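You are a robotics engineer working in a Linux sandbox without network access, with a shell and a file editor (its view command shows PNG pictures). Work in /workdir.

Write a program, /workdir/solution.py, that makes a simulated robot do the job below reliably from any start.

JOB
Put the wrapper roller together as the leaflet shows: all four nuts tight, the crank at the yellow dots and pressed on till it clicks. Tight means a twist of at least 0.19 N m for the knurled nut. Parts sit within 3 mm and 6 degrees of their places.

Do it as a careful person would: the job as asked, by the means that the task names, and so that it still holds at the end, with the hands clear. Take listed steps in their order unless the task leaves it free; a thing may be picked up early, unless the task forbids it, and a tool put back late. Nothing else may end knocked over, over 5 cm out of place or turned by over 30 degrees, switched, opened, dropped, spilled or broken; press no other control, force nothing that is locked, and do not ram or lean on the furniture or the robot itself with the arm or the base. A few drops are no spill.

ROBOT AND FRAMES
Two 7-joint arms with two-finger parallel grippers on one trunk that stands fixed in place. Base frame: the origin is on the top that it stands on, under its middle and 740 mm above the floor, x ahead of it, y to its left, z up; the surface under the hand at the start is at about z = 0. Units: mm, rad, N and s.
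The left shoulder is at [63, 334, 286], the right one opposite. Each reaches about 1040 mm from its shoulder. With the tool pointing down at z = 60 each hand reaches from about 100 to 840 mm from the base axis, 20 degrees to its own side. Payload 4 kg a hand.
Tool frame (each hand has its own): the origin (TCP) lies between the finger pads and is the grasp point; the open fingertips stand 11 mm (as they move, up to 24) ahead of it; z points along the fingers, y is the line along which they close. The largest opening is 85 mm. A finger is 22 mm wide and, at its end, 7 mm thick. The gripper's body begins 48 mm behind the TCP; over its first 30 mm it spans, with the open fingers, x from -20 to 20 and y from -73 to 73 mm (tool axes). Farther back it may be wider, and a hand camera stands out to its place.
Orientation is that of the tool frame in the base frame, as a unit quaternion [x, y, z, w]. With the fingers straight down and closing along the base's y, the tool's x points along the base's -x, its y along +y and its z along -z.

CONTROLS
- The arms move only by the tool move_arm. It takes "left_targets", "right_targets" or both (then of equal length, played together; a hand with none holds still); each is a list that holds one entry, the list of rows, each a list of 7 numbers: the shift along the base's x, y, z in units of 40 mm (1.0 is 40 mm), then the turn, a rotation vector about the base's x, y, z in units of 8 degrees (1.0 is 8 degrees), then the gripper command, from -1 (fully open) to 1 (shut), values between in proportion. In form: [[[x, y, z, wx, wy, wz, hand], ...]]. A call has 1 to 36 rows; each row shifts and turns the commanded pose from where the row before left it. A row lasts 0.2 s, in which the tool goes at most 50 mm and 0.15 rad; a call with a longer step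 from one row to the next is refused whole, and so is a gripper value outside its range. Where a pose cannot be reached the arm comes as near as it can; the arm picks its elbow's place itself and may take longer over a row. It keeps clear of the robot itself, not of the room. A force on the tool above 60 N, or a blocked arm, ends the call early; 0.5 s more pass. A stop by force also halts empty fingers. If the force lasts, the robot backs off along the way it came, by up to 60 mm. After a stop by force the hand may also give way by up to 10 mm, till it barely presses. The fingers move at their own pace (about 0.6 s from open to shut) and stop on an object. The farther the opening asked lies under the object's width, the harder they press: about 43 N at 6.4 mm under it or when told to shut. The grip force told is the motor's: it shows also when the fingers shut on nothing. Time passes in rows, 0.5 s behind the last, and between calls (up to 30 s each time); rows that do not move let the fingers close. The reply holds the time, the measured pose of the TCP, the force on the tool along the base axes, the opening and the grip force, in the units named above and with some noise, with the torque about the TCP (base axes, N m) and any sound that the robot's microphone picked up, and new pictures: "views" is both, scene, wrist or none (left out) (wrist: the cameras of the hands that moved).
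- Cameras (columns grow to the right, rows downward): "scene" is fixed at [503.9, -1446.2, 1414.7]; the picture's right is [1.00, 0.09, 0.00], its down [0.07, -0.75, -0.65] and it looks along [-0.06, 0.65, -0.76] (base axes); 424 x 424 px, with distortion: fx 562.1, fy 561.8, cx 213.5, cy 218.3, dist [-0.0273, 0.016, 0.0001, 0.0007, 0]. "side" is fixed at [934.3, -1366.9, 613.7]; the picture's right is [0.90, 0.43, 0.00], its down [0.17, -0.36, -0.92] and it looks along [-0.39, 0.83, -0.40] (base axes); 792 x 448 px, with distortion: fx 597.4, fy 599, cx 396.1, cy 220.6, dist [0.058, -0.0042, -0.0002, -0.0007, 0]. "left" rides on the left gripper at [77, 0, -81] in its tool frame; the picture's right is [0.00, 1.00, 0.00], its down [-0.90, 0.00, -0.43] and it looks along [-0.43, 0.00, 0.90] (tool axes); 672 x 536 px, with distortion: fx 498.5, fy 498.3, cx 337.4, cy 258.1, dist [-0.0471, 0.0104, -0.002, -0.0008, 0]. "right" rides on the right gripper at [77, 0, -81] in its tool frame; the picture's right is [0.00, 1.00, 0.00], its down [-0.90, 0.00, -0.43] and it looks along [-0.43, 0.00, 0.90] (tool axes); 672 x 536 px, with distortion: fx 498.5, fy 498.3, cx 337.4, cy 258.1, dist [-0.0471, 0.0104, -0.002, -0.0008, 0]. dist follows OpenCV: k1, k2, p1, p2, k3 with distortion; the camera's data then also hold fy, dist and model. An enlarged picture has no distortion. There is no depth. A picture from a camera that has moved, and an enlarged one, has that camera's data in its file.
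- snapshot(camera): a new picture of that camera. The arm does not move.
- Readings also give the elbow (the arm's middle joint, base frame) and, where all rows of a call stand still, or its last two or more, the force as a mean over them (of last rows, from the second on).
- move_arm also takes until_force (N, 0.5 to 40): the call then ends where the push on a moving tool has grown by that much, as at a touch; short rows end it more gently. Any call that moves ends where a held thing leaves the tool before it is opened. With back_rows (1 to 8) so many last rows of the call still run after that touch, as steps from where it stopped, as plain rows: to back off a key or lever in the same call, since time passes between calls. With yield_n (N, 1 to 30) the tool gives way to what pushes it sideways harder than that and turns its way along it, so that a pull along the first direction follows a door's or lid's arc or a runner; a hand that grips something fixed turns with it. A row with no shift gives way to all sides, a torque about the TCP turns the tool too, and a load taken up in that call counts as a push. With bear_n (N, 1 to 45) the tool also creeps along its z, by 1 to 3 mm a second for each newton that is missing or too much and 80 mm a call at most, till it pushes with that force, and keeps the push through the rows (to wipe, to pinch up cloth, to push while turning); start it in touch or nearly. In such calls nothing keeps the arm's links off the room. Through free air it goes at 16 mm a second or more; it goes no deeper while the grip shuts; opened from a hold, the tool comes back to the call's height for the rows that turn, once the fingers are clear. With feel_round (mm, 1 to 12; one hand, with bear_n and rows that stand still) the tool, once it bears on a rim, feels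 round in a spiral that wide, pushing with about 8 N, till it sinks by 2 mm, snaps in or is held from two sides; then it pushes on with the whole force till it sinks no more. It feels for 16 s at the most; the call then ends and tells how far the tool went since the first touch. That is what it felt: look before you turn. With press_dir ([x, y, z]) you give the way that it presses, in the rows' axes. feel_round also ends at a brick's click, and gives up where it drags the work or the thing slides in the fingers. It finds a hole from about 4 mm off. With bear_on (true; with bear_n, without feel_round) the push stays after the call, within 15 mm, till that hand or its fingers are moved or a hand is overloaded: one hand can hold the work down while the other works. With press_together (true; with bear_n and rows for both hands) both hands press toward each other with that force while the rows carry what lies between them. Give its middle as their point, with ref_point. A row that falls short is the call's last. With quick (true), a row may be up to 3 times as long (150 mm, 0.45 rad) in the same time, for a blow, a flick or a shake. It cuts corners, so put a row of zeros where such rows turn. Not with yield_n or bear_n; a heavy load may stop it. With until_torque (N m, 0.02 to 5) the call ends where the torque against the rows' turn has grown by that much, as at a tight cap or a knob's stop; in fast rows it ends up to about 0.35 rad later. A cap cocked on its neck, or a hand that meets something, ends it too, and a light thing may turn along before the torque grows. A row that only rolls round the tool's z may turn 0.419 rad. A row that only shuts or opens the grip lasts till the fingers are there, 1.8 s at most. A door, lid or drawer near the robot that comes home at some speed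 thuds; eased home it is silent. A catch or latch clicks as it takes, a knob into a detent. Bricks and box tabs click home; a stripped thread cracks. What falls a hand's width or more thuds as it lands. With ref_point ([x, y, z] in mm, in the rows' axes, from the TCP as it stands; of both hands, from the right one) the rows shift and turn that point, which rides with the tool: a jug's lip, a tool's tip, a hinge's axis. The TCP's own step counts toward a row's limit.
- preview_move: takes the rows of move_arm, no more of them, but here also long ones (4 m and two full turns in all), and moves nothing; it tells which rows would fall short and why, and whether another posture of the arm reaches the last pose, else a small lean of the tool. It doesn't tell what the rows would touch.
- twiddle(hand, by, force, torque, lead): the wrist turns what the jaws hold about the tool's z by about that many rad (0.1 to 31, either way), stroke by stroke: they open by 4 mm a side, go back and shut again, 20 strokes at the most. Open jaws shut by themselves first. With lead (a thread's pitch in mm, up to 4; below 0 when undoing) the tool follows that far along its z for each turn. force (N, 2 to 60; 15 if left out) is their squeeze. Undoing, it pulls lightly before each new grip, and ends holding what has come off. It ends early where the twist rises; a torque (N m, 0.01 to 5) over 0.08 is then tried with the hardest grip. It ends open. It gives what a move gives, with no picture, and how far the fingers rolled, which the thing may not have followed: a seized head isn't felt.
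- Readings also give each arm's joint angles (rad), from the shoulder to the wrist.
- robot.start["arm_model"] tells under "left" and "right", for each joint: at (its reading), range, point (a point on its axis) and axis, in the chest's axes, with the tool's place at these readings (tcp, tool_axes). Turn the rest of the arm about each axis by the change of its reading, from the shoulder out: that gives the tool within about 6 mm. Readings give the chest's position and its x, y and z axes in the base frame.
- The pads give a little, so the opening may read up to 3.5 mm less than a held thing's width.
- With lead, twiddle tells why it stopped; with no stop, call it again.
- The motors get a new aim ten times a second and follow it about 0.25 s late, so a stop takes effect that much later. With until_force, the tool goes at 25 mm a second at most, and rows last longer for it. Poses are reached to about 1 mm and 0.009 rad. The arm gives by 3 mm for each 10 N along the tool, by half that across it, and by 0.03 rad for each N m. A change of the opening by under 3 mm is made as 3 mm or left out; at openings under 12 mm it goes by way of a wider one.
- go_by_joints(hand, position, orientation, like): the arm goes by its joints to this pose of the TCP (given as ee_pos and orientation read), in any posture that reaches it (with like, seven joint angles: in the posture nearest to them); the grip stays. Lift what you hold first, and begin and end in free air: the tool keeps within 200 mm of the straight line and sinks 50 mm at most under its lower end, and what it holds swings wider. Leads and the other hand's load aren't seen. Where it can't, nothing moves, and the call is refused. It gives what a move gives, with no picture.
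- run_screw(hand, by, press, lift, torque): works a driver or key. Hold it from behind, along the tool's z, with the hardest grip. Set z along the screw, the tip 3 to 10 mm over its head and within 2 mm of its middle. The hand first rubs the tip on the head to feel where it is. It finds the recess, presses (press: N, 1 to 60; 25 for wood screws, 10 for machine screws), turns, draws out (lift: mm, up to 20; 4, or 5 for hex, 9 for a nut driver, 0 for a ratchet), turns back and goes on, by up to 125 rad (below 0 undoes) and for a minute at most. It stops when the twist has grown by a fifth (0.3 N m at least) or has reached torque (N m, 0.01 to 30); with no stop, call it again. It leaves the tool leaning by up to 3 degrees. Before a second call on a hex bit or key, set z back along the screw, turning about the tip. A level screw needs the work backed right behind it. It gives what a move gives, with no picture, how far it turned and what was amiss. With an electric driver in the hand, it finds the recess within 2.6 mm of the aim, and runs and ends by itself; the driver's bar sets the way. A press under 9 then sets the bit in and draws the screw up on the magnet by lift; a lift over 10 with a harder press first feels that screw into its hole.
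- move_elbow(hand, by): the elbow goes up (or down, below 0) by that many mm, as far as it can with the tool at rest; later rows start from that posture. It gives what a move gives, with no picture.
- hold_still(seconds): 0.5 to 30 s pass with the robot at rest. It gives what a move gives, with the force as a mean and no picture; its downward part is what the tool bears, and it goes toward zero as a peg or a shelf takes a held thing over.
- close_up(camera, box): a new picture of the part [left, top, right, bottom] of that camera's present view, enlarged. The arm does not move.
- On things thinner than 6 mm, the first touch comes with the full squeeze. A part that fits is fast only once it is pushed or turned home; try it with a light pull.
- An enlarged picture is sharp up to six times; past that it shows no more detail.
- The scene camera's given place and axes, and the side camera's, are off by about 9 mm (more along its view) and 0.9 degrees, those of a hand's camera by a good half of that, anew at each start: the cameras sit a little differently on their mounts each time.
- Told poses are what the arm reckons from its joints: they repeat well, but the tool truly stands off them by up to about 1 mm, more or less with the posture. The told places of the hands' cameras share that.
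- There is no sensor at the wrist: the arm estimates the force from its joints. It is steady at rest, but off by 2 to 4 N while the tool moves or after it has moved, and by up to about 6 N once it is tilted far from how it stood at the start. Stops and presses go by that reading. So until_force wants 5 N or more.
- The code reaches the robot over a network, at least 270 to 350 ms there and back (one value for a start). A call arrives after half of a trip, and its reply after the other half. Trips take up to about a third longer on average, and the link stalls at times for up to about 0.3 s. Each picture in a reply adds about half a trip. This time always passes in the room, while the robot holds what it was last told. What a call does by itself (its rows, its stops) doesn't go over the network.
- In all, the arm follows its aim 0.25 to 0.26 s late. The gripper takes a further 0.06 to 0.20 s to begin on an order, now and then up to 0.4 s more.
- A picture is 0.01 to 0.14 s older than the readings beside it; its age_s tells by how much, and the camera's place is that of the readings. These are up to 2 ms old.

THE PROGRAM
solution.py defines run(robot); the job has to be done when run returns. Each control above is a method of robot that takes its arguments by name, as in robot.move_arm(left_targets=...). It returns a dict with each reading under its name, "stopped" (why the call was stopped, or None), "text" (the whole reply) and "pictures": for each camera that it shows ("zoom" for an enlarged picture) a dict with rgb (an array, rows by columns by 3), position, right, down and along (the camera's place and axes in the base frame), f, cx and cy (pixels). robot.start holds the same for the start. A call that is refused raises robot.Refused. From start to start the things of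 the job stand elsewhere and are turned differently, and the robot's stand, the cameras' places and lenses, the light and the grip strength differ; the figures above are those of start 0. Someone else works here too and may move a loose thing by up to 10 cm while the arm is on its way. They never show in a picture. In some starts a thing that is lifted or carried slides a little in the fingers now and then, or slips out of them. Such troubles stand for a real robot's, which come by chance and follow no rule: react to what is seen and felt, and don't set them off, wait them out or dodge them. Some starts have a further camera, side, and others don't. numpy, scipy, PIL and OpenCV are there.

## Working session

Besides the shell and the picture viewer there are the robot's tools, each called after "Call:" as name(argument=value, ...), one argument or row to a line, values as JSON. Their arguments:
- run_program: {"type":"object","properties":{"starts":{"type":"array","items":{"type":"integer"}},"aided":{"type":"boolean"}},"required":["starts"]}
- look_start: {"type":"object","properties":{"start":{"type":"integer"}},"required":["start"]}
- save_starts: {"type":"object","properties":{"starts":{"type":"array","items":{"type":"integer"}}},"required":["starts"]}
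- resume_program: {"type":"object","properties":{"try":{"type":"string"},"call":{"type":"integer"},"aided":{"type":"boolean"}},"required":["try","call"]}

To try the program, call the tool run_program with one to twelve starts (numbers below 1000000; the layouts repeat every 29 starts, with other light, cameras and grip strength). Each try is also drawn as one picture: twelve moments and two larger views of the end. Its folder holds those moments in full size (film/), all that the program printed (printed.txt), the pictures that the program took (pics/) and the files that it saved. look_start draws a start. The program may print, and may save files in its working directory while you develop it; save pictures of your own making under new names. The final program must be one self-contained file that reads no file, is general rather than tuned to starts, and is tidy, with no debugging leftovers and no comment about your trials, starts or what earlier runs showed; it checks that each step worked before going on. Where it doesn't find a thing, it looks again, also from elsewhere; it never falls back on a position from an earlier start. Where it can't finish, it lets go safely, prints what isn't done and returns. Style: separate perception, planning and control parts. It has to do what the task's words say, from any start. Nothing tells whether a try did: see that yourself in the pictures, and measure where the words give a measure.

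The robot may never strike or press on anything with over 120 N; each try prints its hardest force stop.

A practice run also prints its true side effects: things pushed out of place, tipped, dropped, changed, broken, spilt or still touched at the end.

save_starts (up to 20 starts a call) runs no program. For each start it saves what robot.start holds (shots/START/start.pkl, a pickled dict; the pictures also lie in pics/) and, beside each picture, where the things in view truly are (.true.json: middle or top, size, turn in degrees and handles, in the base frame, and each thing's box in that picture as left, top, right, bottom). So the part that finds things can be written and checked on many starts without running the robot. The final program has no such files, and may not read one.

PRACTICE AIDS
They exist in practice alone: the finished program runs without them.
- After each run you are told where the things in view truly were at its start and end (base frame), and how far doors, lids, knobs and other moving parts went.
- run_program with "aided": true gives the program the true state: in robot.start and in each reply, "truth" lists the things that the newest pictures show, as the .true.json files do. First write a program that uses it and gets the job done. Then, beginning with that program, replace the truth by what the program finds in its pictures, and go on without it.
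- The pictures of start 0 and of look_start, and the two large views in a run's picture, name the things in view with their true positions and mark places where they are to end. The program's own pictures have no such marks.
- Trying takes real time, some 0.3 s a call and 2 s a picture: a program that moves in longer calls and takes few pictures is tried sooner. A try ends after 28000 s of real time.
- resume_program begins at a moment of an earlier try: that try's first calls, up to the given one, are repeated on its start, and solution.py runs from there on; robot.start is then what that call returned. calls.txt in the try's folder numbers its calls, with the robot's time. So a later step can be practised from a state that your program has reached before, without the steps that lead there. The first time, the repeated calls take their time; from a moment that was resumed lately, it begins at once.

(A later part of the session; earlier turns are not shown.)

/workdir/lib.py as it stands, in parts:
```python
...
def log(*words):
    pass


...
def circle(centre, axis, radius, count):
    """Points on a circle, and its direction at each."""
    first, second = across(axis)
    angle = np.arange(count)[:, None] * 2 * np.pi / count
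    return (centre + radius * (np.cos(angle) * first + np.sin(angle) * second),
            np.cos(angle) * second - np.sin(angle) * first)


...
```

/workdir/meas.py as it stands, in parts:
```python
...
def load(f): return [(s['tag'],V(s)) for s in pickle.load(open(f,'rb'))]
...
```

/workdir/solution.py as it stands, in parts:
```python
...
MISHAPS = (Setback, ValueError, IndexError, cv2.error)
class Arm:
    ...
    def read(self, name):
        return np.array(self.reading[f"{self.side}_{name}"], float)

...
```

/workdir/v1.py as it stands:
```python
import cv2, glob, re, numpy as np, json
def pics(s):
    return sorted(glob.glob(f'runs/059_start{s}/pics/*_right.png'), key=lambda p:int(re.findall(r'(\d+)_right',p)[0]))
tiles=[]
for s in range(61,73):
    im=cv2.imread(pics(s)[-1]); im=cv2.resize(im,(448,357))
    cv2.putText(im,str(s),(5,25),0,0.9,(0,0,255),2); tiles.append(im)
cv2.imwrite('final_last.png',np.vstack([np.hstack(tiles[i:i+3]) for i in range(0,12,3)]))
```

```bash
cd /workdir && cat > v2.py <<'E'
import cv2, glob, re, numpy as np, json
s=63
P=sorted(glob.glob(f'runs/059_start{s}/pics/*_right.png'), key=lambda p:int(re.findall(r'(\d+)_right',p)[0]))
pt=np.array([318,-163,121.])
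tiles=[]
for p in P[-26:]:
    c=json.load(open(p[:-4]+'.json'))
    d=pt-np.array(c['position']); z=d@c['along']
    if z<20: continue
    u=c['cx']+c['f']*(d@c['right'])/z; v=c['cy']+c['f']*(d@c['down'])/z
    if 10<u<660 and 10<v<526:
        im=cv2.imread(p); cv2.circle(im,(int(u),int(v)),int(30*c['f']/z),(0,255,0),1)
        im=cv2.resize(im,(448,357)); cv2.putText(im,p.split('/')[-1],(5,25),0,0.7,(0,0,255),2); tiles.append(im)
tiles=tiles[-6:]
while len(tiles)%3: tiles.append(np.zeros_like(tiles[0]))
cv2.imwrite('final_63.png',np.vstack([np.hstack(tiles[i:i+3]) for i in range(0,len(tiles),3)]))
E
python3 v2.py; for s in $(seq 61 72); do echo "$s: $(awk '{print $4}' runs/059_start$s/calls.txt | sort | uniq -c | awk '{printf "%s=%s ",$2,$1}')"; done
```

```text
61: go_by_joints=2 hold_still=136 move_arm=416 preview_move=70 snapshot=93 twiddle=12 
62: go_by_joints=1 hold_still=119 move_arm=370 move_elbow=3 preview_move=68 snapshot=85 twiddle=12 
63: go_by_joints=3 hold_still=155 move_arm=482 move_elbow=2 preview_move=122 snapshot=105 twiddle=12 
64: go_by_joints=2 hold_still=153 move_arm=461 move_elbow=4 preview_move=83 snapshot=104 twiddle=12 
65: go_by_joints=2 hold_still=141 move_arm=411 move_elbow=2 preview_move=73 snapshot=95 twiddle=12 
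66: go_by_joints=2 hold_still=147 move_arm=439 move_elbow=2 preview_move=79 snapshot=105 twiddle=12 
67: go_by_joints=3 hold_still=149 move_arm=451 move_elbow=4 preview_move=83 snapshot=106 twiddle=12 
68: go_by_joints=2 hold_still=134 move_arm=396 move_elbow=1 preview_move=69 snapshot=92 twiddle=12 
69: go_by_joints=2 hold_still=152 move_arm=452 move_elbow=4 preview_move=89 snapshot=108 twiddle=12 
70: go_by_joints=2 hold_still=171 move_arm=485 move_elbow=3 preview_move=93 snapshot=114 twiddle=12 
71: go_by_joints=2 hold_still=136 move_arm=387 move_elbow=5 preview_move=68 snapshot=94 twiddle=12 
72: go_by_joints=2 hold_still=152 move_arm=451 move_elbow=2 preview_move=79 snapshot=104 twiddle=12 
```

View /workdir/final_63.png

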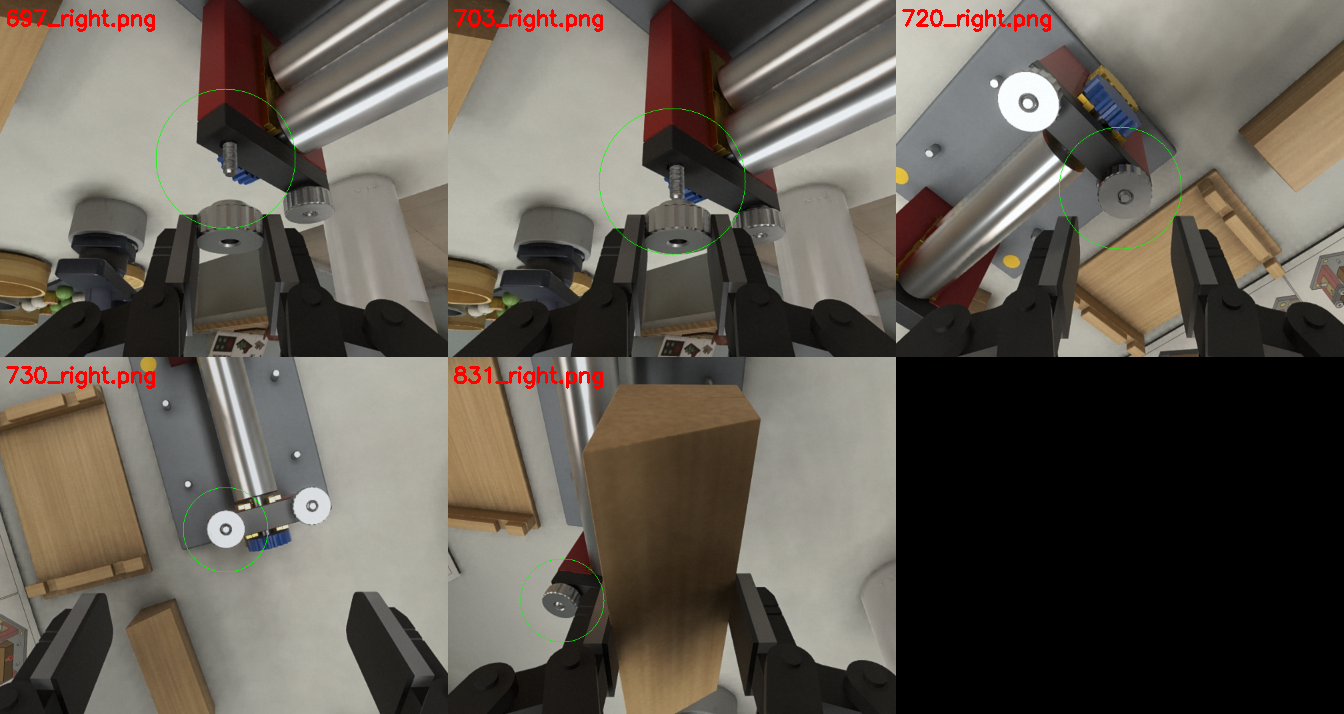

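```bash
cd /workdir && cat > v3.py <<'E'
import ast
src=open('solution.py').read(); T=ast.parse(src)
for f in ast.walk(T):
    if isinstance(f,(ast.FunctionDef,)):
        loads={n.id for n in ast.walk(f) if isinstance(n,ast.Name) and isinstance(n.ctx,ast.Load)}
        loads|={n.target.id for n in ast.walk(f) if isinstance(n,ast.AugAssign) and isinstance(n.target,ast.Name)}
        for n in ast.walk(f):
            if isinstance(n,ast.Name) and isinstance(n.ctx,ast.Store) and n.id not in loads and n.id!='_':
                print(f.name,n.lineno,'unused local',n.id)
            if isinstance(n,ast.ExceptHandler) and n.name and not any(isinstance(m,ast.Name) and m.id==n.name for m in ast.walk(n)):
                print(f.name,n.lineno,'unused except name',n.name)
            if isinstance(n,ast.Pass): print(f.name,n.lineno,'pass')
        for a in f.args.args:
            if a.arg not in loads and a.arg not in('self','cls','_'): print(f.name,f.lineno,'unused arg',a.arg)
E
python3 v3.py; sed -n 1765,1790p solution.py; sed -n 1875,1890p solution.py; sed -n 2218,2285p solution.py; grep -n "raise Lost\|raise Setback" solution.py; cat build.py; grep -n -A32 "    def do(self, step)" src/h_job.py; grep -n -A18 "def prepare" src/h_job.py
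```

```text
prepare 2573 unused except name mishap

# ======================================================================================
# CONTROL: moving one arm and its gripper
# ======================================================================================

class Setback(Exception):
    """A step did not work out; it may be tried again."""


class Lost(Setback):
    """A part is not where it was last thought to be; it should lie near there, and may have fallen."""

    def __init__(self, message, body, fallen=True):
        super().__init__(f"the {body.kind} {message}")
        self.body, self.fallen = body, fallen


# A picture that shows too little to go by makes a fit fail with one of the other errors.
MISHAPS = (Setback, ValueError, IndexError, cv2.error)


class Arm:
    """One arm: what it last read, where it was told to be, and its moves."""

    def __init__(self, robot, side):
        self.robot, self.side = robot, side
    def open_to(self, opening):
        self.command = float(np.clip(1 - 2 * opening / FULL_OPENING, -1, 1))
        self._stay(1)

    def screw(self, angle, torque):
        """Turn a nut down, stroke by stroke; gives how far the fingers rolled and why they stopped."""
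        stopped = self._call("twiddle", hand=self.side, by=angle, force=15, torque=torque, lead=THREAD_PITCH)
        self.aim = self.tool
        return float(self.reading.get("fingers rolled", 0)), stopped or ""

    def straighten(self):
        """Raise the elbow if it has sagged to one side; the tool stays where it is."""
        arm = self.kinematics
        sag = arm.shoulder[2] + arm.upper_arm * np.cos(arm.droop(self.aim)) - self.read("elbow")[2]
        if sag > 30:
            self._call("move_elbow", hand=self.side, by=float(sag))
            shift = (midway - arm.tool[:3, 3]) @ axis
            if abs(shift) > 0.6:
                arm.follow([pose(shift * axis) @ arm.aim] * 3, 1.5)

    def press_on(self, step, goal, way):
        """Press the held crank on till it clicks, and draw the roller back to its middle; gives whether it clicked."""
        arm = self.arm
        arm.heard = ""
        if not self.feed(step, goal, way):
            return False
        for force in range(8, 27, 3):
            if "snap" not in arm.heard and "click" not in arm.heard:
                arm.bear(-way, force)
                self.check_hold()
        if "snap" not in arm.heard and "click" not in arm.heard:
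            return False
        home = arm.tool[:3, 3] @ way
        for _ in range(16):
            arm.follow([pose(1.5 * way) @ arm.aim] * 2, 5)
            if arm.tool[:3, 3] @ way > home + 4.2:
                break
        return True

    def plumb(self, crank):
        """Close the fingers loosely round the crank's handle where it should hang."""
        arm, others = self.arm, self.world.bodies()
        for grasp in self.planner.grasps(crank):
            tool = crank.pose @ grasp.tool
            if self.planner.has_access(tool, 60, others + [crank], 3):
                arm.open_to(60)
                if self.travel(backed(tool, 65)) and not arm.follow([tool], 5, until_force=8):
                    arm.settle(tool)
                    arm.open_to(30)
                    arm.open_to(22)
                    arm.open_to(40)
                arm.follow([backed(arm.aim, 40)], 8, until_force=15)
                return

    def tighten(self, nut):
        """Run a nut down from the start of its thread and tighten it."""
        arm = self.arm
        arm.open_to(34)
        arm.follow([over_nut(nut.pose, arm.aim)], 5, until_force=10)
        arm.settle(arm.aim)
        expected, rolled, tight = 2 * np.pi * THREAD_LENGTH / THREAD_PITCH, 0.0, False
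        for _ in range(10):
            angle, stopped = arm.screw(float(np.clip(expected + 3 - rolled, 5, 21)),
                                       self.TIGHT if rolled < expected + 6 else self.TIGHT_ENOUGH)
            rolled += angle
            tight = "torque asked" in stopped and rolled > expected - 7
            if tight or "nothing" in stopped or rolled > expected + 16:
                break
        arm.open_to(36)
        arm.follow([arm.kinematics.within_reach(backed(arm.aim, 40), 4)], 8, until_force=15)
        if not tight:
            raise Lost("did not get tight", nut)

    def run_down(self, step):
        """Tighten a nut that already sits on its rod."""
        nut = Body(PARTS["nut"].shape, self.world.plate.pose @ step.seat @ step.release, "nut")
        tools = [over_nut(nut.pose, tool_pose(np.zeros(3), facing)) for facing in np.arange(0, 360, 30) * DEG]
        self.arm.open_to(40)
        if not self.travel(backed(min(tools, key=self.planner.effort), 40)):
            raise Lost("could not be reached on its rod", nut)
        self.tighten(nut)
        self.confirm(step)

    def insert(self, step):
1801:            raise Setback(f"{control} was refused: {refusal}")
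1948:            raise Setback(f"the {self.side} arm does not come down")
1955:            raise Setback(f"the {self.side} arm did not get there ({stopped})")
1998:            raise Lost("slipped out of the fingers", load)
2031:            raise Setback("the plate could not be seen from enough sides")
2036:            raise Setback("the views of the plate do not agree")
2048:            raise Setback(f"there is no way to the {body.kind}")
2055:            raise Lost("is not where it was", body, not as_laid_out(body))
2058:            raise Setback(f"the {body.kind} lies otherwise than thought")
2064:            raise Setback(f"the arm does not reach the {body.kind}")
2075:            raise Lost("was missed by the fingers", seen, not as_laid_out(seen))
2104:            raise Setback("there is no way to a free spot")
2122:            raise Lost("was left to find its rest", put)
2132:            raise Lost("had to be laid down", laid)
2140:            raise Setback(f"there is no way to the {body.kind}")
2152:        raise Lost("was moved aside", body.at(pose(shift) @ body.pose))
2166:        raise Setback(f"the {step.name} can't be brought to its place as it is held")
2273:            raise Lost("did not get tight", nut)
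2281:            raise Lost("could not be reached on its rod", nut)
2296:            raise Setback(f"the {step.name} does not go in")
2327:        raise Lost("does not sit in its place", body)
2364:            raise Setback("the plate was not found")
2377:            raise Setback("the rollers were not found")
2554:        raise Lost("can't be gripped where it lies", parts[0])
2605:        raise Setback(reason)
import glob,sys,re,ast
src=''.join(open(f).read() for f in sorted(glob.glob('/workdir/src/*.py')))
open('/workdir/lib.py','w').write(src)
def stripped(src):
    def is_log(n): return isinstance(n,ast.Expr) and isinstance(n.value,ast.Call) and getattr(n.value.func,'id','')=='log'
    drop=set()
    for n in ast.walk(ast.parse(src)):
        if is_log(n) or isinstance(n,ast.If) and not n.orelse and all(map(is_log,n.body)): drop|=set(range(n.lineno,n.end_lineno+1))
        if isinstance(n,ast.FunctionDef) and n.name=='log': drop|=set(range(n.lineno,n.end_lineno+3))
    out=''.join(l for i,l in enumerate(src.splitlines(True),1) if i not in drop); ast.parse(out); assert 'log(' not in out
    return out
if len(sys.argv)>1:
    open('/workdir/solution.py','w').write(stripped(src) if sys.argv[1]=='final' else src+'\n\n'+open(sys.argv[1]).read())
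open('/workdir/final_preview.py','w').write(stripped(src))
262:    def do(self, step):
263-        """Do one step, recovering from what goes wrong on the way."""
264-        world, clue, reason, hunts = self.world, None, "", 2
265-        for _ in range(40):
266-            try:
267-                self.set_aside()
268-                at_hand = any(body.kind == step.kind for body in world.loose)
269-                if clue:
270-                    lost, clue = clue, None
271-                    self.search(lost, step)
272-                elif step.kind in world.missing() and hunts > at_hand:
273-                    hunts -= 1
274-                    self.hunt(step)
275-                elif at_hand:
276-                    self.attempt(step)
277-                else:
278-                    reason = f"no {step.kind} was found"
279-            except Lost as lost:
280-                log("LOST", lost)
281-                clue, reason = lost, lost
282-            except MISHAPS as mishap:
283-                log("SETBACK", repr(mishap))
284-                reason = mishap
285-            if step.name in world.fitted:
286-                return
287-        raise Setback(reason)
288-
289-    def stand_down(self):
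290-        """Put down whatever is still held, and take the hand clear of the work."""
291-        for action in (self.set_aside, self.hand.lay_down, self.hand.clear_off, self.hand.park):
292-            with contextlib.suppress(*MISHAPS):
293-                action()
294-
246:    def prepare(self):
247-        """Find the workplace and the parts; what fails here is begun anew once."""
248-        world = self.world
249-        self.left.park()
250-        try:
251-            views = self.find_workplace()
252-        except MISHAPS as mishap:
253-            log("SETBACK", mishap)
254-            world.room, world.plate = world.room[:1], None
255-            views = self.find_workplace()
256-        for _ in range(2):
257-            with contextlib.suppress(*MISHAPS):
258-                if world.missing():
259-                    self.survey(world.plate.centre * (1, 1, 0), 620, views)
260-            views = []
261-
262-    def do(self, step):
263-        """Do one step, recovering from what goes wrong on the way."""
264-        world, clue, reason, hunts = self.world, None, "", 2
```

```bash
cd /workdir && python3 - <<'E'
p='src/h_job.py'; s=open(p).read()
a='''            log("SETBACK", mishap)
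            world.room'''
b='''            print(f"Setback in finding the workplace: {mishap}.")
            world.room'''
assert s.count(a)==1; s=s.replace(a,b)
a='''            except Lost as lost:
                log("LOST", lost)
                clue, reason = lost, lost
            except MISHAPS as mishap:
                log("SETBACK", repr(mishap))
                reason = mishap
'''
b='''            except MISHAPS as mishap:
                print(f"Setback with the {step.name}: {mishap}.")
                reason = mishap
                if isinstance(mishap, Lost):
                    clue = mishap
'''
assert s.count(a)==1; s=s.replace(a,b)
open(p,'w').write(s)
E
python3 build.py final && diff final_v9.py solution.py; python3 v3.py; python3 unused.py; awk 'length>120' solution.py | wc -l; python3 -c "
import solution; print([s.name for s in solution.STEPS])"; cp -r src src_v10; cp solution.py final_v10.py
```

```text
2573a2574
>             print(f"Setback in finding the workplace: {mishap}.")
2599,2600d2599
<             except Lost as lost:
<                 clue, reason = lost, lost
2601a2601
>                 print(f"Setback with the {step.name}: {mishap}.")
2602a2603,2604
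>                 if isinstance(mishap, Lost):
>                     clue = mishap
unused def run
0
['plain frame', 'dotted frame', 'lower plain block', 'lower dotted block', 'drive roller', 'upper plain block', 'upper dotted block', 'pressure roller', 'plain bar', 'dotted bar', 'plain front nut', 'plain back nut', 'dotted front nut', 'dotted back nut', 'front ramp', 'back ramp', 'crank']
```

Call:
run_program(
  starts=[73,74,75,76,77,78,79,80,81,82,83,84],
)

```text
start 73: the program ran to its end; ended at 1942 s after 729 calls; force stops 0; side effects: none; picture: runs/060_start73/film.png
truly, at the start (base frame, mm): side frame middle [224.0, -295.0, 44.0], turned -40.0 degrees; bridge bar middle [421.0, -583.0, 6.0], turned -139.0 degrees; bearing block middle [120.0, -427.0, 17.0], turned 126.0 degrees; bearing block middle [194.0, -409.0, 17.0], turned 84.0 degrees; dough ramp middle [311.0, -141.0, 29.0], turned -36.0 degrees; side frame middle [468.0, -528.0, 44.0], turned -36.0 degrees; bridge bar middle [376.0, -629.0, 6.0], turned -138.0 degrees; bearing block middle [336.0, -656.0, 17.0], turned 104.0 degrees; bearing block middle [649.0, -565.0, 17.0], turned -41.0 degrees; dough ramp middle [565.0, -429.0, 29.0], turned 43.0 degrees; drive roller middle [446.0, -293.0, 29.0], turned 46.0 degrees; pressure roller middle [487.0, -235.0, 29.0], turned 46.0 degrees; knurled nut middle [117.0, -220.0, 7.0], turned -76.0 degrees; knurled nut middle [153.0, -302.0, 7.0], turned 60.0 degrees; knurled nut middle [537.0, -553.0, 7.0], turned -53.0 degrees; knurled nut middle [449.0, -674.0, 7.0], turned 170.0 degrees
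truly, at the end (base frame, mm): side frame middle [298.0, -326.0, 58.0], turned -45.0 degrees; bridge bar middle [418.0, -446.0, 108.0], turned 135.0 degrees; bearing block middle [418.0, -446.0, 85.0], turned -45.0 degrees; bearing block middle [418.0, -445.0, 52.0], turned -45.0 degrees; dough ramp middle [397.0, -347.0, 43.0], turned 135.0 degrees; side frame middle [418.0, -445.0, 58.0], turned 135.0 degrees; bridge bar middle [297.0, -325.0, 108.0], turned -45.0 degrees; bearing block middle [297.0, -325.0, 85.0], turned -45.0 degrees; bearing block middle [297.0, -325.0, 52.0], turned -45.0 degrees; dough ramp middle [318.0, -425.0, 43.0], turned -45.0 degrees; drive roller middle [363.0, -390.0, 62.0], turned -135.0 degrees; pressure roller middle [354.0, -382.0, 95.0], turned 45.0 degrees; knurled nut middle [276.0, -346.0, 121.0], turned -115.0 degrees; knurled nut middle [318.0, -304.0, 121.0], turned -10.0 degrees; knurled nut middle [396.0, -467.0, 121.0], turned -145.0 degrees; knurled nut middle [438.0, -424.0, 121.0], turned -176.0 degrees
The wrapper roller is put together.

start 74: the program ran to its end; ended at 2068 s after 791 calls; force stops 0; side effects: none; picture: runs/060_start74/film.png
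truly, at the start (base frame, mm): side frame middle [232.0, -173.0, 44.0], turned -37.0 degrees; bridge bar middle [344.0, 23.0, 6.0], turned 35.0 degrees; bearing block middle [251.0, 61.0, 17.0], turned -122.0 degrees; bearing block middle [132.0, -233.0, 17.0], turned 106.0 degrees; dough ramp middle [252.0, -27.0, 29.0], turned -39.0 degrees; side frame middle [495.0, -320.0, 44.0], turned -48.0 degrees; bridge bar middle [413.0, -524.0, 6.0], turned 23.0 degrees; bearing block middle [278.0, -417.0, 17.0], turned -152.0 degrees; bearing block middle [677.0, -439.0, 17.0], turned 127.0 degrees; dough ramp middle [575.0, -403.0, 29.0], turned -87.0 degrees; drive roller middle [456.0, -146.0, 29.0], turned 45.0 degrees; pressure roller middle [498.0, -89.0, 29.0], turned 45.0 degrees; knurled nut middle [172.0, -50.0, 7.0], turned 102.0 degrees; knurled nut middle [178.0, -114.0, 7.0], turned -165.0 degrees; knurled nut middle [367.0, -568.0, 7.0], turned 124.0 degrees; knurled nut middle [492.0, -483.0, 7.0], turned -152.0 degrees
truly, at the end (base frame, mm): side frame middle [297.0, -183.0, 58.0], turned -45.0 degrees; bridge bar middle [297.0, -183.0, 108.0], turned -45.0 degrees; bearing block middle [296.0, -183.0, 52.0], turned 135.0 degrees; bearing block middle [417.0, -304.0, 52.0], turned -45.0 degrees; dough ramp middle [319.0, -283.0, 43.0], turned -45.0 degrees; side frame middle [417.0, -304.0, 58.0], turned -45.0 degrees; bridge bar middle [417.0, -305.0, 108.0], turned 135.0 degrees; bearing block middle [417.0, -304.0, 85.0], turned 135.0 degrees; bearing block middle [296.0, -183.0, 85.0], turned 135.0 degrees; dough ramp middle [396.0, -204.0, 43.0], turned 135.0 degrees; drive roller middle [361.0, -248.0, 62.0], turned -135.0 degrees;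 pressure roller middle [355.0, -241.0, 95.0], turned 45.0 degrees; knurled nut middle [276.0, -205.0, 121.0], turned 146.0 degrees; knurled nut middle [318.0, -163.0, 121.0], turned 120.0 degrees; knurled nut middle [438.0, -283.0, 121.0], turned 56.0 degrees; knurled nut middle [396.0, -325.0, 121.0], turned 131.0 degrees
Setback with the dotted front nut: the nut is not where it was.
The wrapper roller is put together.

start 75: the program ran to its end; ended at 2137 s after 796 calls; force stops 0; side effects: none; picture: runs/060_start75/film.png
truly, at the start (base frame, mm): side frame middle [154.0, -259.0, 44.0], turned -84.0 degrees; bridge bar middle [270.0, -348.0, 6.0], turned -136.0 degrees; bearing block middle [296.0, -29.0, 17.0], turned -35.0 degrees; bearing block middle [98.0, -6.0, 17.0], turned 74.0 degrees; dough ramp middle [221.0, 49.0, 29.0], turned 29.0 degrees; side frame middle [419.0, -323.0, 44.0], turned -49.0 degrees; bridge bar middle [237.0, -461.0, 6.0], turned -34.0 degrees; bearing block middle [569.0, -446.0, 17.0], turned 59.0 degrees; bearing block middle [363.0, -407.0, 17.0], turned 60.0 degrees; dough ramp middle [541.0, -290.0, 29.0], turned -26.0 degrees; drive roller middle [427.0, -123.0, 29.0], turned 40.0 degrees; pressure roller middle [474.0, -70.0, 29.0], turned 40.0 degrees; knurled nut middle [73.0, -80.0, 7.0], turned -86.0 degrees; knurled nut middle [152.0, -105.0, 7.0], turned -113.0 degrees; knurled nut middle [429.0, -426.0, 7.0], turned -115.0 degrees; knurled nut middle [484.0, -392.0, 7.0], turned -43.0 degrees
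truly, at the end (base frame, mm): side frame middle [261.0, -148.0, 58.0], turned -45.0 degrees; bridge bar middle [262.0, -148.0, 108.0], turned -45.0 degrees; bearing block middle [261.0, -148.0, 52.0], turned -45.0 degrees; bearing block middle [261.0, -148.0, 85.0], turned 135.0 degrees; dough ramp middle [361.0, -170.0, 43.0], turned 135.0 degrees; side frame middle [382.0, -269.0, 58.0], turned -45.0 degrees; bridge bar middle [381.0, -269.0, 108.0], turned 135.0 degrees; bearing block middle [382.0, -268.0, 52.0], turned 135.0 degrees; bearing block middle [383.0, -269.0, 85.0], turned 135.0 degrees; dough ramp middle [283.0, -248.0, 43.0], turned -45.0 degrees; drive roller middle [326.0, -212.0, 62.0], turned -135.0 degrees; pressure roller middle [320.0, -206.0, 95.0], turned 45.0 degrees; knurled nut middle [283.0, -127.0, 121.0], turned -167.0 degrees; knurled nut middle [240.0, -170.0, 121.0], turned 125.0 degrees; knurled nut middle [403.0, -248.0, 121.0], turned -135.0 degrees; knurled nut middle [361.0, -290.0, 121.0], turned -131.0 degrees
Setback with the dotted bar: the bar slipped out of the fingers.
Setback with the front ramp: the ramp slipped out of the fingers.
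Setback with the front ramp: the ramp is not where it was.
Setback with the crank: the crank slipped out of the fingers.
The wrapper roller is put together.

start 76: the program ran to its end; ended at 3400 s after 1331 calls; force stops 0; side effects: none; picture: runs/060_start76/film.png
truly, at the start (base frame, mm): side frame middle [221.0, -292.0, 44.0], turned -47.0 degrees; bridge bar middle [168.0, -402.0, 6.0], turned 21.0 degrees; bearing block middle [117.0, -246.0, 17.0], turned -17.0 degrees; bearing block middle [42.0, -95.0, 17.0], turned -3.0 degrees; dough ramp middle [323.0, -135.0, 29.0], turned -145.0 degrees; side frame middle [416.0, -515.0, 44.0], turned -41.0 degrees; bridge bar middle [685.0, -535.0, 6.0], turned -73.0 degrees; bearing block middle [481.0, -626.0, 17.0], turned -25.0 degrees; bearing block middle [546.0, -701.0, 17.0], turned 156.0 degrees; dough ramp middle [528.0, -552.0, 29.0], turned -62.0 degrees; drive roller middle [462.0, -299.0, 29.0], turned 46.0 degrees; pressure roller middle [502.0, -241.0, 29.0], turned 46.0 degrees; knurled nut middle [163.0, -170.0, 7.0], turned -20.0 degrees; knurled nut middle [177.0, -76.0, 7.0], turned 96.0 degrees; knurled nut middle [448.0, -680.0, 7.0], turned -41.0 degrees; knurled nut middle [593.0, -500.0, 7.0], turned 145.0 degrees
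truly, at the end (base frame, mm): side frame middle [298.0, -325.0, 58.0], turned -45.0 degrees; bridge bar middle [298.0, -325.0, 108.0], turned 135.0 degrees; bearing block middle [418.0, -445.0, 85.0], turned -45.0 degrees; bearing block middle [419.0, -445.0, 52.0], turned 135.0 degrees; dough ramp middle [396.0, -346.0, 43.0], turned 135.0 degrees; side frame middle [418.0, -445.0, 58.0], turned 135.0 degrees; bridge bar middle [417.0, -445.0, 108.0], turned 135.0 degrees; bearing block middle [297.0, -324.0, 52.0], turned 135.0 degrees; bearing block middle [297.0, -324.0, 85.0], turned 135.0 degrees; dough ramp middle [317.0, -425.0, 43.0], turned -45.0 degrees; drive roller middle [363.0, -389.0, 62.0], turned -135.0 degrees; pressure roller middle [354.0, -382.0, 95.0], turned 45.0 degrees; knurled nut middle [396.0, -467.0, 121.0], turned -157.0 degrees; knurled nut middle [276.0, -346.0, 121.0], turned 39.0 degrees; knurled nut middle [438.0, -424.0, 121.0], turned -16.0 degrees; knurled nut middle [318.0, -304.0, 121.0], turned 165.0 degrees
Setback with the lower plain block: the block slipped out of the fingers.
Setback with the lower plain block: the block slipped out of the fingers.
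Setback with the lower dotted block: the block is not where it was.
Setback with the upper dotted block: the block was left to find its rest.
Setback with the pressure roller: the pressure roller slipped out of the fingers.
Setback with the plain front nut: the nut lies otherwise than thought.
Setback with the plain back nut: the nut slipped out of the fingers.
Setback with the plain back nut: the nut was left to find its rest.
Setback with the plain back nut: the nut slipped out of the fingers.
Setback with the plain back nut: the nut slipped out of the fingers.
Setback with the dotted front nut: the nut was left to find its rest.
Setback with the dotted back nut: the nut was left to find its rest.
The wrapper roller is put together.

start 77: the program ran to its end; ended at 2238 s after 874 calls; force stops 0; side effects: none; picture: runs/060_start77/film.png
truly, at the start (base frame, mm): side frame middle [230.0, -209.0, 44.0], turned -42.0 degrees; bridge bar middle [102.0, -61.0, 6.0], turned 102.0 degrees; bearing block middle [228.0, -87.0, 17.0], turned 84.0 degrees; bearing block middle [305.0, -152.0, 17.0], turned -165.0 degrees; dough ramp middle [346.0, -18.0, 29.0], turned 150.0 degrees; side frame middle [330.0, -414.0, 44.0], turned -40.0 degrees; bridge bar middle [388.0, -513.0, 6.0], turned 110.0 degrees; bearing block middle [562.0, -427.0, 17.0], turned 78.0 degrees; bearing block middle [804.0, -294.0, 17.0], turned 64.0 degrees; dough ramp middle [501.0, -564.0, 29.0], turned -115.0 degrees; drive roller middle [526.0, -218.0, 29.0], turned 46.0 degrees; pressure roller middle [567.0, -161.0, 29.0], turned 46.0 degrees; knurled nut middle [135.0, -218.0, 7.0], turned 146.0 degrees; knurled nut middle [128.0, -154.0, 7.0], turned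 -91.0 degrees; knurled nut middle [653.0, -440.0, 7.0], turned 110.0 degrees; knurled nut middle [573.0, -488.0, 7.0], turned 51.0 degrees
truly, at the end (base frame, mm): side frame middle [333.0, -219.0, 58.0], turned -45.0 degrees; bridge bar middle [332.0, -219.0, 108.0], turned 135.0 degrees; bearing block middle [332.0, -219.0, 85.0], turned -45.0 degrees; bearing block middle [332.0, -219.0, 52.0], turned 135.0 degrees; dough ramp middle [432.0, -240.0, 43.0], turned 135.0 degrees; side frame middle [453.0, -340.0, 58.0], turned -45.0 degrees; bridge bar middle [453.0, -340.0, 108.0], turned 135.0 degrees; bearing block middle [453.0, -340.0, 52.0], turned 135.0 degrees; bearing block middle [453.0, -340.0, 85.0], turned -45.0 degrees; dough ramp middle [353.0, -318.0, 43.0], turned -45.0 degrees; drive roller middle [397.0, -285.0, 62.0], turned -135.0 degrees; pressure roller middle [389.0, -276.0, 95.0], turned 45.0 degrees; knurled nut middle [354.0, -198.0, 121.0], turned 50.0 degrees; knurled nut middle [311.0, -240.0, 121.0], turned -167.0 degrees; knurled nut middle [431.0, -361.0, 121.0], turned 29.0 degrees; knurled nut middle [474.0, -318.0, 121.0], turned 33.0 degrees
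Setback with the dotted frame: the frame slipped out of the fingers.
Setback with the dotted frame: the frame was left to find its rest.
Setback with the upper dotted block: the block slipped out of the fingers.
Setback with the upper dotted block: the block was left to find its rest.
The wrapper roller is put together.

start 78: the program ran to its end; ended at 1950 s after 732 calls; force stops 0; side effects: none; picture: runs/060_start78/film.png
truly, at the start (base frame, mm): side frame middle [194.0, -300.0, 44.0], turned -79.0 degrees; bridge bar middle [286.0, -393.0, 6.0], turned 51.0 degrees; bearing block middle [80.0, 72.0, 17.0], turned -179.0 degrees; bearing block middle [116.0, -68.0, 17.0], turned -36.0 degrees; dough ramp middle [320.0, 12.0, 29.0], turned -136.0 degrees; side frame middle [458.0, -365.0, 44.0], turned -82.0 degrees; bridge bar middle [540.0, -484.0, 6.0], turned 138.0 degrees; bearing block middle [439.0, -514.0, 17.0], turned 159.0 degrees; bearing block middle [687.0, -395.0, 17.0], turned 61.0 degrees; dough ramp middle [558.0, -320.0, 29.0], turned -24.0 degrees; drive roller middle [435.0, -146.0, 29.0], turned 46.0 degrees; pressure roller middle [476.0, -89.0, 29.0], turned 46.0 degrees; knurled nut middle [258.0, -146.0, 7.0], turned -107.0 degrees; knurled nut middle [198.0, -105.0, 7.0], turned -28.0 degrees; knurled nut middle [499.0, -562.0, 7.0], turned -148.0 degrees; knurled nut middle [646.0, -469.0, 7.0], turned -7.0 degrees
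truly, at the end (base frame, mm): side frame middle [297.0, -183.0, 58.0], turned -45.0 degrees; bridge bar middle [417.0, -305.0, 108.0], turned -45.0 degrees; bearing block middle [297.0, -183.0, 85.0], turned 135.0 degrees; bearing block middle [297.0, -183.0, 52.0], turned 135.0 degrees; dough ramp middle [396.0, -205.0, 43.0], turned 135.0 degrees; side frame middle [418.0, -304.0, 58.0], turned -45.0 degrees; bridge bar middle [297.0, -183.0, 108.0], turned 135.0 degrees; bearing block middle [417.0, -304.0, 52.0], turned -46.0 degrees; bearing block middle [417.0, -305.0, 85.0], turned 135.0 degrees; dough ramp middle [318.0, -283.0, 43.0], turned -45.0 degrees; drive roller middle [362.0, -248.0, 62.0], turned -135.0 degrees; pressure roller middle [354.0, -242.0, 95.0], turned 45.0 degrees; knurled nut middle [318.0, -163.0, 121.0], turned 167.0 degrees; knurled nut middle [276.0, -205.0, 121.0], turned -89.0 degrees; knurled nut middle [396.0, -326.0, 121.0], turned -130.0 degrees; knurled nut middle [438.0, -283.0, 121.0], turned -95.0 degrees
The wrapper roller is put together.

start 79: the program ran to its end; ended at 1934 s after 722 calls; force stops 0; side effects: none; picture: runs/060_start79/film.png
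truly, at the start (base frame, mm): side frame middle [196.0, -200.0, 44.0], turned -39.0 degrees; bridge bar middle [291.0, -408.0, 6.0], turned 176.0 degrees; bearing block middle [202.0, -75.0, 17.0], turned -53.0 degrees; bearing block middle [139.0, -103.0, 17.0], turned -58.0 degrees; dough ramp middle [278.0, 65.0, 29.0], turned 133.0 degrees; side frame middle [348.0, -437.0, 44.0], turned -48.0 degrees; bridge bar middle [633.0, -296.0, 6.0], turned -132.0 degrees; bearing block middle [343.0, -537.0, 17.0], turned -167.0 degrees; bearing block middle [504.0, -481.0, 17.0], turned -142.0 degrees; dough ramp middle [580.0, -314.0, 29.0], turned -44.0 degrees; drive roller middle [446.0, -142.0, 29.0], turned 43.0 degrees; pressure roller middle [491.0, -87.0, 29.0], turned 43.0 degrees; knurled nut middle [264.0, -113.0, 7.0], turned -84.0 degrees; knurled nut middle [261.0, -20.0, 7.0], turned 101.0 degrees; knurled nut middle [468.0, -533.0, 7.0], turned 89.0 degrees; knurled nut middle [552.0, -517.0, 7.0], turned 6.0 degrees
truly, at the end (base frame, mm): side frame middle [297.0, -184.0, 58.0], turned -45.0 degrees; bridge bar middle [297.0, -184.0, 108.0], turned -45.0 degrees; bearing block middle [296.0, -183.0, 52.0], turned -45.0 degrees; bearing block middle [296.0, -183.0, 85.0], turned -45.0 degrees; dough ramp middle [396.0, -204.0, 43.0], turned 135.0 degrees; side frame middle [418.0, -304.0, 58.0], turned 135.0 degrees; bridge bar middle [418.0, -304.0, 108.0], turned -45.0 degrees; bearing block middle [418.0, -304.0, 52.0], turned -45.0 degrees; bearing block middle [418.0, -304.0, 85.0], turned -45.0 degrees; dough ramp middle [318.0, -282.0, 43.0], turned -45.0 degrees; drive roller middle [362.0, -248.0, 62.0], turned -135.0 degrees;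 pressure roller middle [354.0, -241.0, 95.0], turned 46.0 degrees; knurled nut middle [318.0, -163.0, 121.0], turned -168.0 degrees; knurled nut middle [276.0, -205.0, 121.0], turned -126.0 degrees; knurled nut middle [438.0, -283.0, 121.0], turned 14.0 degrees; knurled nut middle [396.0, -325.0, 121.0], turned -66.0 degrees
The wrapper roller is put together.

start 80: the program ran to its end; ended at 1933 s after 751 calls; force stops 0; side effects: none; picture: runs/060_start80/film.png
truly, at the start (base frame, mm): side frame middle [226.0, -172.0, 44.0], turned -22.0 degrees; bridge bar middle [221.0, -309.0, 6.0], turned 83.0 degrees; bearing block middle [67.0, -109.0, 17.0], turned -6.0 degrees; bearing block middle [403.0, -10.0, 17.0], turned -101.0 degrees; dough ramp middle [203.0, 23.0, 29.0], turned -73.0 degrees; side frame middle [282.0, -394.0, 44.0], turned -47.0 degrees; bridge bar middle [502.0, -365.0, 6.0], turned 125.0 degrees; bearing block middle [600.0, -514.0, 17.0], turned 148.0 degrees; bearing block middle [384.0, -460.0, 17.0], turned 116.0 degrees; dough ramp middle [620.0, -399.0, 29.0], turned -136.0 degrees; drive roller middle [463.0, -162.0, 29.0], turned 44.0 degrees; pressure roller middle [506.0, -106.0, 29.0], turned 44.0 degrees; knurled nut middle [152.0, -124.0, 7.0], turned -69.0 degrees; knurled nut middle [352.0, -57.0, 7.0], turned 89.0 degrees; knurled nut middle [490.0, -523.0, 7.0], turned 41.0 degrees; knurled nut middle [533.0, -501.0, 7.0], turned -89.0 degrees
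truly, at the end (base frame, mm): side frame middle [297.0, -185.0, 58.0], turned -45.0 degrees; bridge bar middle [298.0, -183.0, 108.0], turned 134.0 degrees; bearing block middle [297.0, -184.0, 85.0], turned -45.0 degrees; bearing block middle [297.0, -184.0, 52.0], turned 135.0 degrees; dough ramp middle [396.0, -206.0, 43.0], turned 135.0 degrees; side frame middle [417.0, -304.0, 58.0], turned 135.0 degrees; bridge bar middle [417.0, -304.0, 108.0], turned 135.0 degrees; bearing block middle [417.0, -304.0, 52.0], turned -45.0 degrees; bearing block middle [417.0, -304.0, 85.0], turned 135.0 degrees; dough ramp middle [318.0, -284.0, 43.0], turned -45.0 degrees; drive roller middle [362.0, -249.0, 62.0], turned -135.0 degrees; pressure roller middle [354.0, -241.0, 95.0], turned 45.0 degrees; knurled nut middle [318.0, -163.0, 121.0], turned -156.0 degrees; knurled nut middle [276.0, -205.0, 121.0], turned -67.0 degrees; knurled nut middle [396.0, -325.0, 121.0], turned 17.0 degrees; knurled nut middle [438.0, -283.0, 121.0], turned -126.0 degrees
The wrapper roller is put together.

start 81: the program ran to its end; ended at 1981 s after 758 calls; force stops 0; side effects: none; picture: runs/060_start81/film.png
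truly, at the start (base frame, mm): side frame middle [166.0, -265.0, 44.0], turned -29.0 degrees; bridge bar middle [346.0, 41.0, 6.0], turned -35.0 degrees; bearing block middle [145.0, -408.0, 17.0], turned -61.0 degrees; bearing block middle [264.0, -3.0, 17.0], turned 156.0 degrees; dough ramp middle [264.0, -100.0, 29.0], turned 40.0 degrees; side frame middle [444.0, -365.0, 44.0], turned -57.0 degrees; bridge bar middle [634.0, -266.0, 6.0], turned 84.0 degrees; bearing block middle [456.0, -431.0, 17.0], turned -71.0 degrees; bearing block middle [630.0, -424.0, 17.0], turned -104.0 degrees; dough ramp middle [558.0, -332.0, 29.0], turned -61.0 degrees; drive roller middle [457.0, -150.0, 29.0], turned 40.0 degrees; pressure roller middle [504.0, -97.0, 29.0], turned 40.0 degrees; knurled nut middle [69.0, -221.0, 7.0], turned -21.0 degrees; knurled nut middle [117.0, -122.0, 7.0], turned -137.0 degrees; knurled nut middle [512.0, -528.0, 7.0], turned 68.0 degrees; knurled nut middle [558.0, -509.0, 7.0], turned 60.0 degrees
truly, at the end (base frame, mm): side frame middle [297.0, -184.0, 58.0], turned -45.0 degrees; bridge bar middle [297.0, -185.0, 108.0], turned -45.0 degrees; bearing block middle [297.0, -184.0, 85.0], turned -45.0 degrees; bearing block middle [297.0, -184.0, 52.0], turned 135.0 degrees; dough ramp middle [396.0, -205.0, 43.0], turned 135.0 degrees; side frame middle [418.0, -305.0, 58.0], turned -45.0 degrees; bridge bar middle [418.0, -304.0, 108.0], turned 135.0 degrees; bearing block middle [418.0, -305.0, 52.0], turned -45.0 degrees; bearing block middle [417.0, -304.0, 85.0], turned -45.0 degrees; dough ramp middle [318.0, -284.0, 43.0], turned -45.0 degrees; drive roller middle [363.0, -249.0, 62.0], turned -135.0 degrees; pressure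 roller middle [354.0, -241.0, 95.0], turned 45.0 degrees; knurled nut middle [318.0, -163.0, 121.0], turned -103.0 degrees; knurled nut middle [276.0, -205.0, 121.0], turned 150.0 degrees; knurled nut middle [439.0, -283.0, 121.0], turned 5.0 degrees; knurled nut middle [396.0, -325.0, 121.0], turned 32.0 degrees
Setback with the dotted front nut: the nut lies otherwise than thought.
The wrapper roller is put together.

start 82: the program ran to its end; ended at 2408 s after 934 calls; force stops 0; side effects: none; picture: runs/060_start82/film.png
truly, at the start (base frame, mm): side frame middle [201.0, -452.0, 44.0], turned -8.0 degrees; bridge bar middle [252.0, -249.0, 6.0], turned 80.0 degrees; bearing block middle [101.0, -443.0, 17.0], turned 50.0 degrees; bearing block middle [204.0, -540.0, 17.0], turned 134.0 degrees; dough ramp middle [301.0, -108.0, 29.0], turned 2.0 degrees; side frame middle [330.0, -558.0, 44.0], turned -38.0 degrees; bridge bar middle [307.0, -655.0, 6.0], turned -153.0 degrees; bearing block middle [624.0, -350.0, 17.0], turned -105.0 degrees; bearing block middle [792.0, -395.0, 17.0], turned 82.0 degrees; dough ramp middle [507.0, -516.0, 29.0], turned 50.0 degrees; drive roller middle [456.0, -293.0, 29.0], turned 44.0 degrees; pressure roller middle [500.0, -237.0, 29.0], turned 44.0 degrees; knurled nut middle [46.0, -204.0, 7.0], turned -36.0 degrees; knurled nut middle [149.0, -27.0, 7.0], turned 67.0 degrees; knurled nut middle [607.0, -621.0, 7.0], turned -39.0 degrees; knurled nut middle [580.0, -587.0, 7.0], turned -120.0 degrees
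truly, at the end (base frame, mm): side frame middle [298.0, -325.0, 58.0], turned 135.0 degrees; bridge bar middle [297.0, -326.0, 108.0], turned 135.0 degrees; bearing block middle [417.0, -446.0, 52.0], turned -45.0 degrees; bearing block middle [297.0, -325.0, 85.0], turned -45.0 degrees; dough ramp middle [318.0, -424.0, 43.0], turned -45.0 degrees; side frame middle [417.0, -445.0, 58.0], turned 135.0 degrees; bridge bar middle [417.0, -447.0, 108.0], turned 135.0 degrees; bearing block middle [297.0, -325.0, 52.0], turned -45.0 degrees; bearing block middle [417.0, -445.0, 85.0], turned 135.0 degrees; dough ramp middle [397.0, -347.0, 43.0], turned 135.0 degrees; drive roller middle [362.0, -390.0, 62.0], turned -135.0 degrees; pressure roller middle [353.0, -381.0, 95.0], turned 45.0 degrees; knurled nut middle [276.0, -346.0, 121.0], turned -102.0 degrees; knurled nut middle [438.0, -425.0, 121.0], turned 15.0 degrees; knurled nut middle [318.0, -304.0, 121.0], turned -138.0 degrees; knurled nut middle [396.0, -467.0, 121.0], turned 145.0 degrees
Setback with the plain frame: the frame slipped out of the fingers.
Setback with the lower plain block: the block was missed by the fingers.
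Setback with the dotted bar: the bar slipped out of the fingers.
Setback with the plain front nut: the nut lies otherwise than thought.
Setback with the plain front nut: the nut slipped out of the fingers.
Setback with the plain back nut: the nut was left to find its rest.
Setback with the plain back nut: the nut lies otherwise than thought.
Setback with the dotted back nut: the nut was left to find its rest.
The wrapper roller is put together.

start 83: the program ran to its end; ended at 2229 s after 834 calls; force stops 0; side effects: none; picture: runs/060_start83/film.png
truly, at the start (base frame, mm): side frame middle [81.0, -190.0, 44.0], turned -20.0 degrees; bridge bar middle [4.0, -260.0, 6.0], turned -50.0 degrees; bearing block middle [290.0, 99.0, 17.0], turned 176.0 degrees; bearing block middle [94.0, 174.0, 17.0], turned -40.0 degrees; dough ramp middle [215.0, 60.0, 29.0], turned -47.0 degrees; side frame middle [196.0, -321.0, 44.0], turned -29.0 degrees; bridge bar middle [481.0, -472.0, 6.0], turned -47.0 degrees; bearing block middle [403.0, -382.0, 17.0], turned 13.0 degrees; bearing block middle [527.0, -137.0, 17.0], turned -138.0 degrees; dough ramp middle [525.0, -265.0, 29.0], turned -49.0 degrees; drive roller middle [369.0, -77.0, 29.0], turned 47.0 degrees; pressure roller middle [410.0, -19.0, 29.0], turned 47.0 degrees; knurled nut middle [115.0, -110.0, 7.0], turned 143.0 degrees; knurled nut middle [136.0, -51.0, 7.0], turned 139.0 degrees; knurled nut middle [522.0, -345.0, 7.0], turned -162.0 degrees; knurled nut middle [572.0, -367.0, 7.0], turned -27.0 degrees
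truly, at the end (base frame, mm): side frame middle [227.0, -113.0, 58.0], turned 135.0 degrees; bridge bar middle [225.0, -113.0, 108.0], turned 135.0 degrees; bearing block middle [227.0, -112.0, 85.0], turned 135.0 degrees; bearing block middle [227.0, -112.0, 52.0], turned -45.0 degrees; dough ramp middle [247.0, -212.0, 43.0], turned -45.0 degrees; side frame middle [347.0, -233.0, 58.0], turned -45.0 degrees; bridge bar middle [347.0, -233.0, 108.0], turned -45.0 degrees; bearing block middle [348.0, -234.0, 85.0], turned -45.0 degrees; bearing block middle [348.0, -234.0, 52.0], turned 135.0 degrees; dough ramp middle [325.0, -134.0, 43.0], turned 135.0 degrees; drive roller middle [292.0, -177.0, 62.0], turned -135.0 degrees; pressure roller middle [284.0, -170.0, 95.0], turned 46.0 degrees; knurled nut middle [205.0, -134.0, 121.0], turned 28.0 degrees; knurled nut middle [247.0, -92.0, 121.0], turned 63.0 degrees; knurled nut middle [368.0, -212.0, 121.0], turned 166.0 degrees; knurled nut middle [325.0, -255.0, 121.0], turned -137.0 degrees
Setback with the plain frame: the frame slipped out of the fingers.
Setback with the plain frame: the frame slipped out of the fingers.
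Setback with the lower plain block: the block lies otherwise than thought.
Setback with the plain bar: there is no way to a free spot.
The wrapper roller is put together.

start 84: the program ran to its end; ended at 2088 s after 790 calls; force stops 0; side effects: none; picture: runs/060_start84/film.png
truly, at the start (base frame, mm): side frame middle [233.0, -224.0, 44.0], turned -64.0 degrees; bridge bar middle [150.0, -396.0, 6.0], turned -166.0 degrees; bearing block middle [342.0, -116.0, 17.0], turned 133.0 degrees; bearing block middle [195.0, -325.0, 17.0], turned -52.0 degrees; dough ramp middle [189.0, -9.0, 29.0], turned -40.0 degrees; side frame middle [464.0, -479.0, 44.0], turned -32.0 degrees; bridge bar middle [691.0, -336.0, 6.0], turned 47.0 degrees; bearing block middle [319.0, -544.0, 17.0], turned -167.0 degrees; bearing block middle [457.0, -565.0, 17.0], turned -101.0 degrees; dough ramp middle [571.0, -450.0, 29.0], turned -51.0 degrees; drive roller middle [480.0, -238.0, 29.0], turned 47.0 degrees; pressure roller middle [520.0, -180.0, 29.0], turned 47.0 degrees; knurled nut middle [126.0, -232.0, 7.0], turned 110.0 degrees; knurled nut middle [84.0, -79.0, 7.0], turned -163.0 degrees; knurled nut middle [454.0, -647.0, 7.0], turned 133.0 degrees; knurled nut middle [557.0, -607.0, 7.0], turned -133.0 degrees
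truly, at the end (base frame, mm): side frame middle [297.0, -255.0, 58.0], turned -45.0 degrees; bridge bar middle [298.0, -255.0, 108.0], turned -45.0 degrees; bearing block middle [297.0, -254.0, 52.0], turned 135.0 degrees; bearing block middle [417.0, -375.0, 85.0], turned -45.0 degrees; dough ramp middle [318.0, -354.0, 43.0], turned -45.0 degrees; side frame middle [418.0, -375.0, 58.0], turned 135.0 degrees; bridge bar middle [417.0, -374.0, 108.0], turned 135.0 degrees; bearing block middle [297.0, -254.0, 85.0], turned -45.0 degrees; bearing block middle [417.0, -375.0, 52.0], turned 135.0 degrees; dough ramp middle [396.0, -276.0, 43.0], turned 135.0 degrees; drive roller middle [362.0, -319.0, 62.0], turned -135.0 degrees; pressure roller middle [354.0, -312.0, 95.0], turned 45.0 degrees; knurled nut middle [318.0, -233.0, 121.0], turned 30.0 degrees; knurled nut middle [276.0, -276.0, 121.0], turned 114.0 degrees; knurled nut middle [396.0, -396.0, 121.0], turned 48.0 degrees; knurled nut middle [438.0, -354.0, 121.0], turned -150.0 degrees
Setback with the dotted frame: the frame slipped out of the fingers.
Setback with the upper plain block: the block slipped out of the fingers.
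Setback with the upper dotted block: the block was left to find its rest.
The wrapper roller is put together.
```

```bash
cd /workdir && sed -e 's/059_/060_/; s/range(61,73)/range(73,85)/; s/final_last/final_last2/' v1.py > v4.py && python3 v4.py; for s in $(seq 73 84); do echo "$s slips=$(grep -c 'slipped out' runs/060_start$s/printed.txt) missed=$(grep -c 'missed by' runs/060_start$s/printed.txt) | $(tail -1 runs/060_start$s/printed.txt)"; done; cat runs/060_start*/printed.txt | grep -c 'slipped out'; cmp solution.py runs/060_start84/solution.py && echo same
```

```text
73 slips=0 missed=0 | The wrapper roller is put together.
74 slips=0 missed=0 | The wrapper roller is put together.
75 slips=3 missed=0 | The wrapper roller is put together.
76 slips=6 missed=0 | The wrapper roller is put together.
77 slips=2 missed=0 | The wrapper roller is put together.
78 slips=0 missed=0 | The wrapper roller is put together.
79 slips=0 missed=0 | The wrapper roller is put together.
80 slips=0 missed=0 | The wrapper roller is put together.
81 slips=0 missed=0 | The wrapper roller is put together.
82 slips=3 missed=1 | The wrapper roller is put together.
83 slips=2 missed=0 | The wrapper roller is put together.
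84 slips=2 missed=0 | The wrapper roller is put together.
18
same
```

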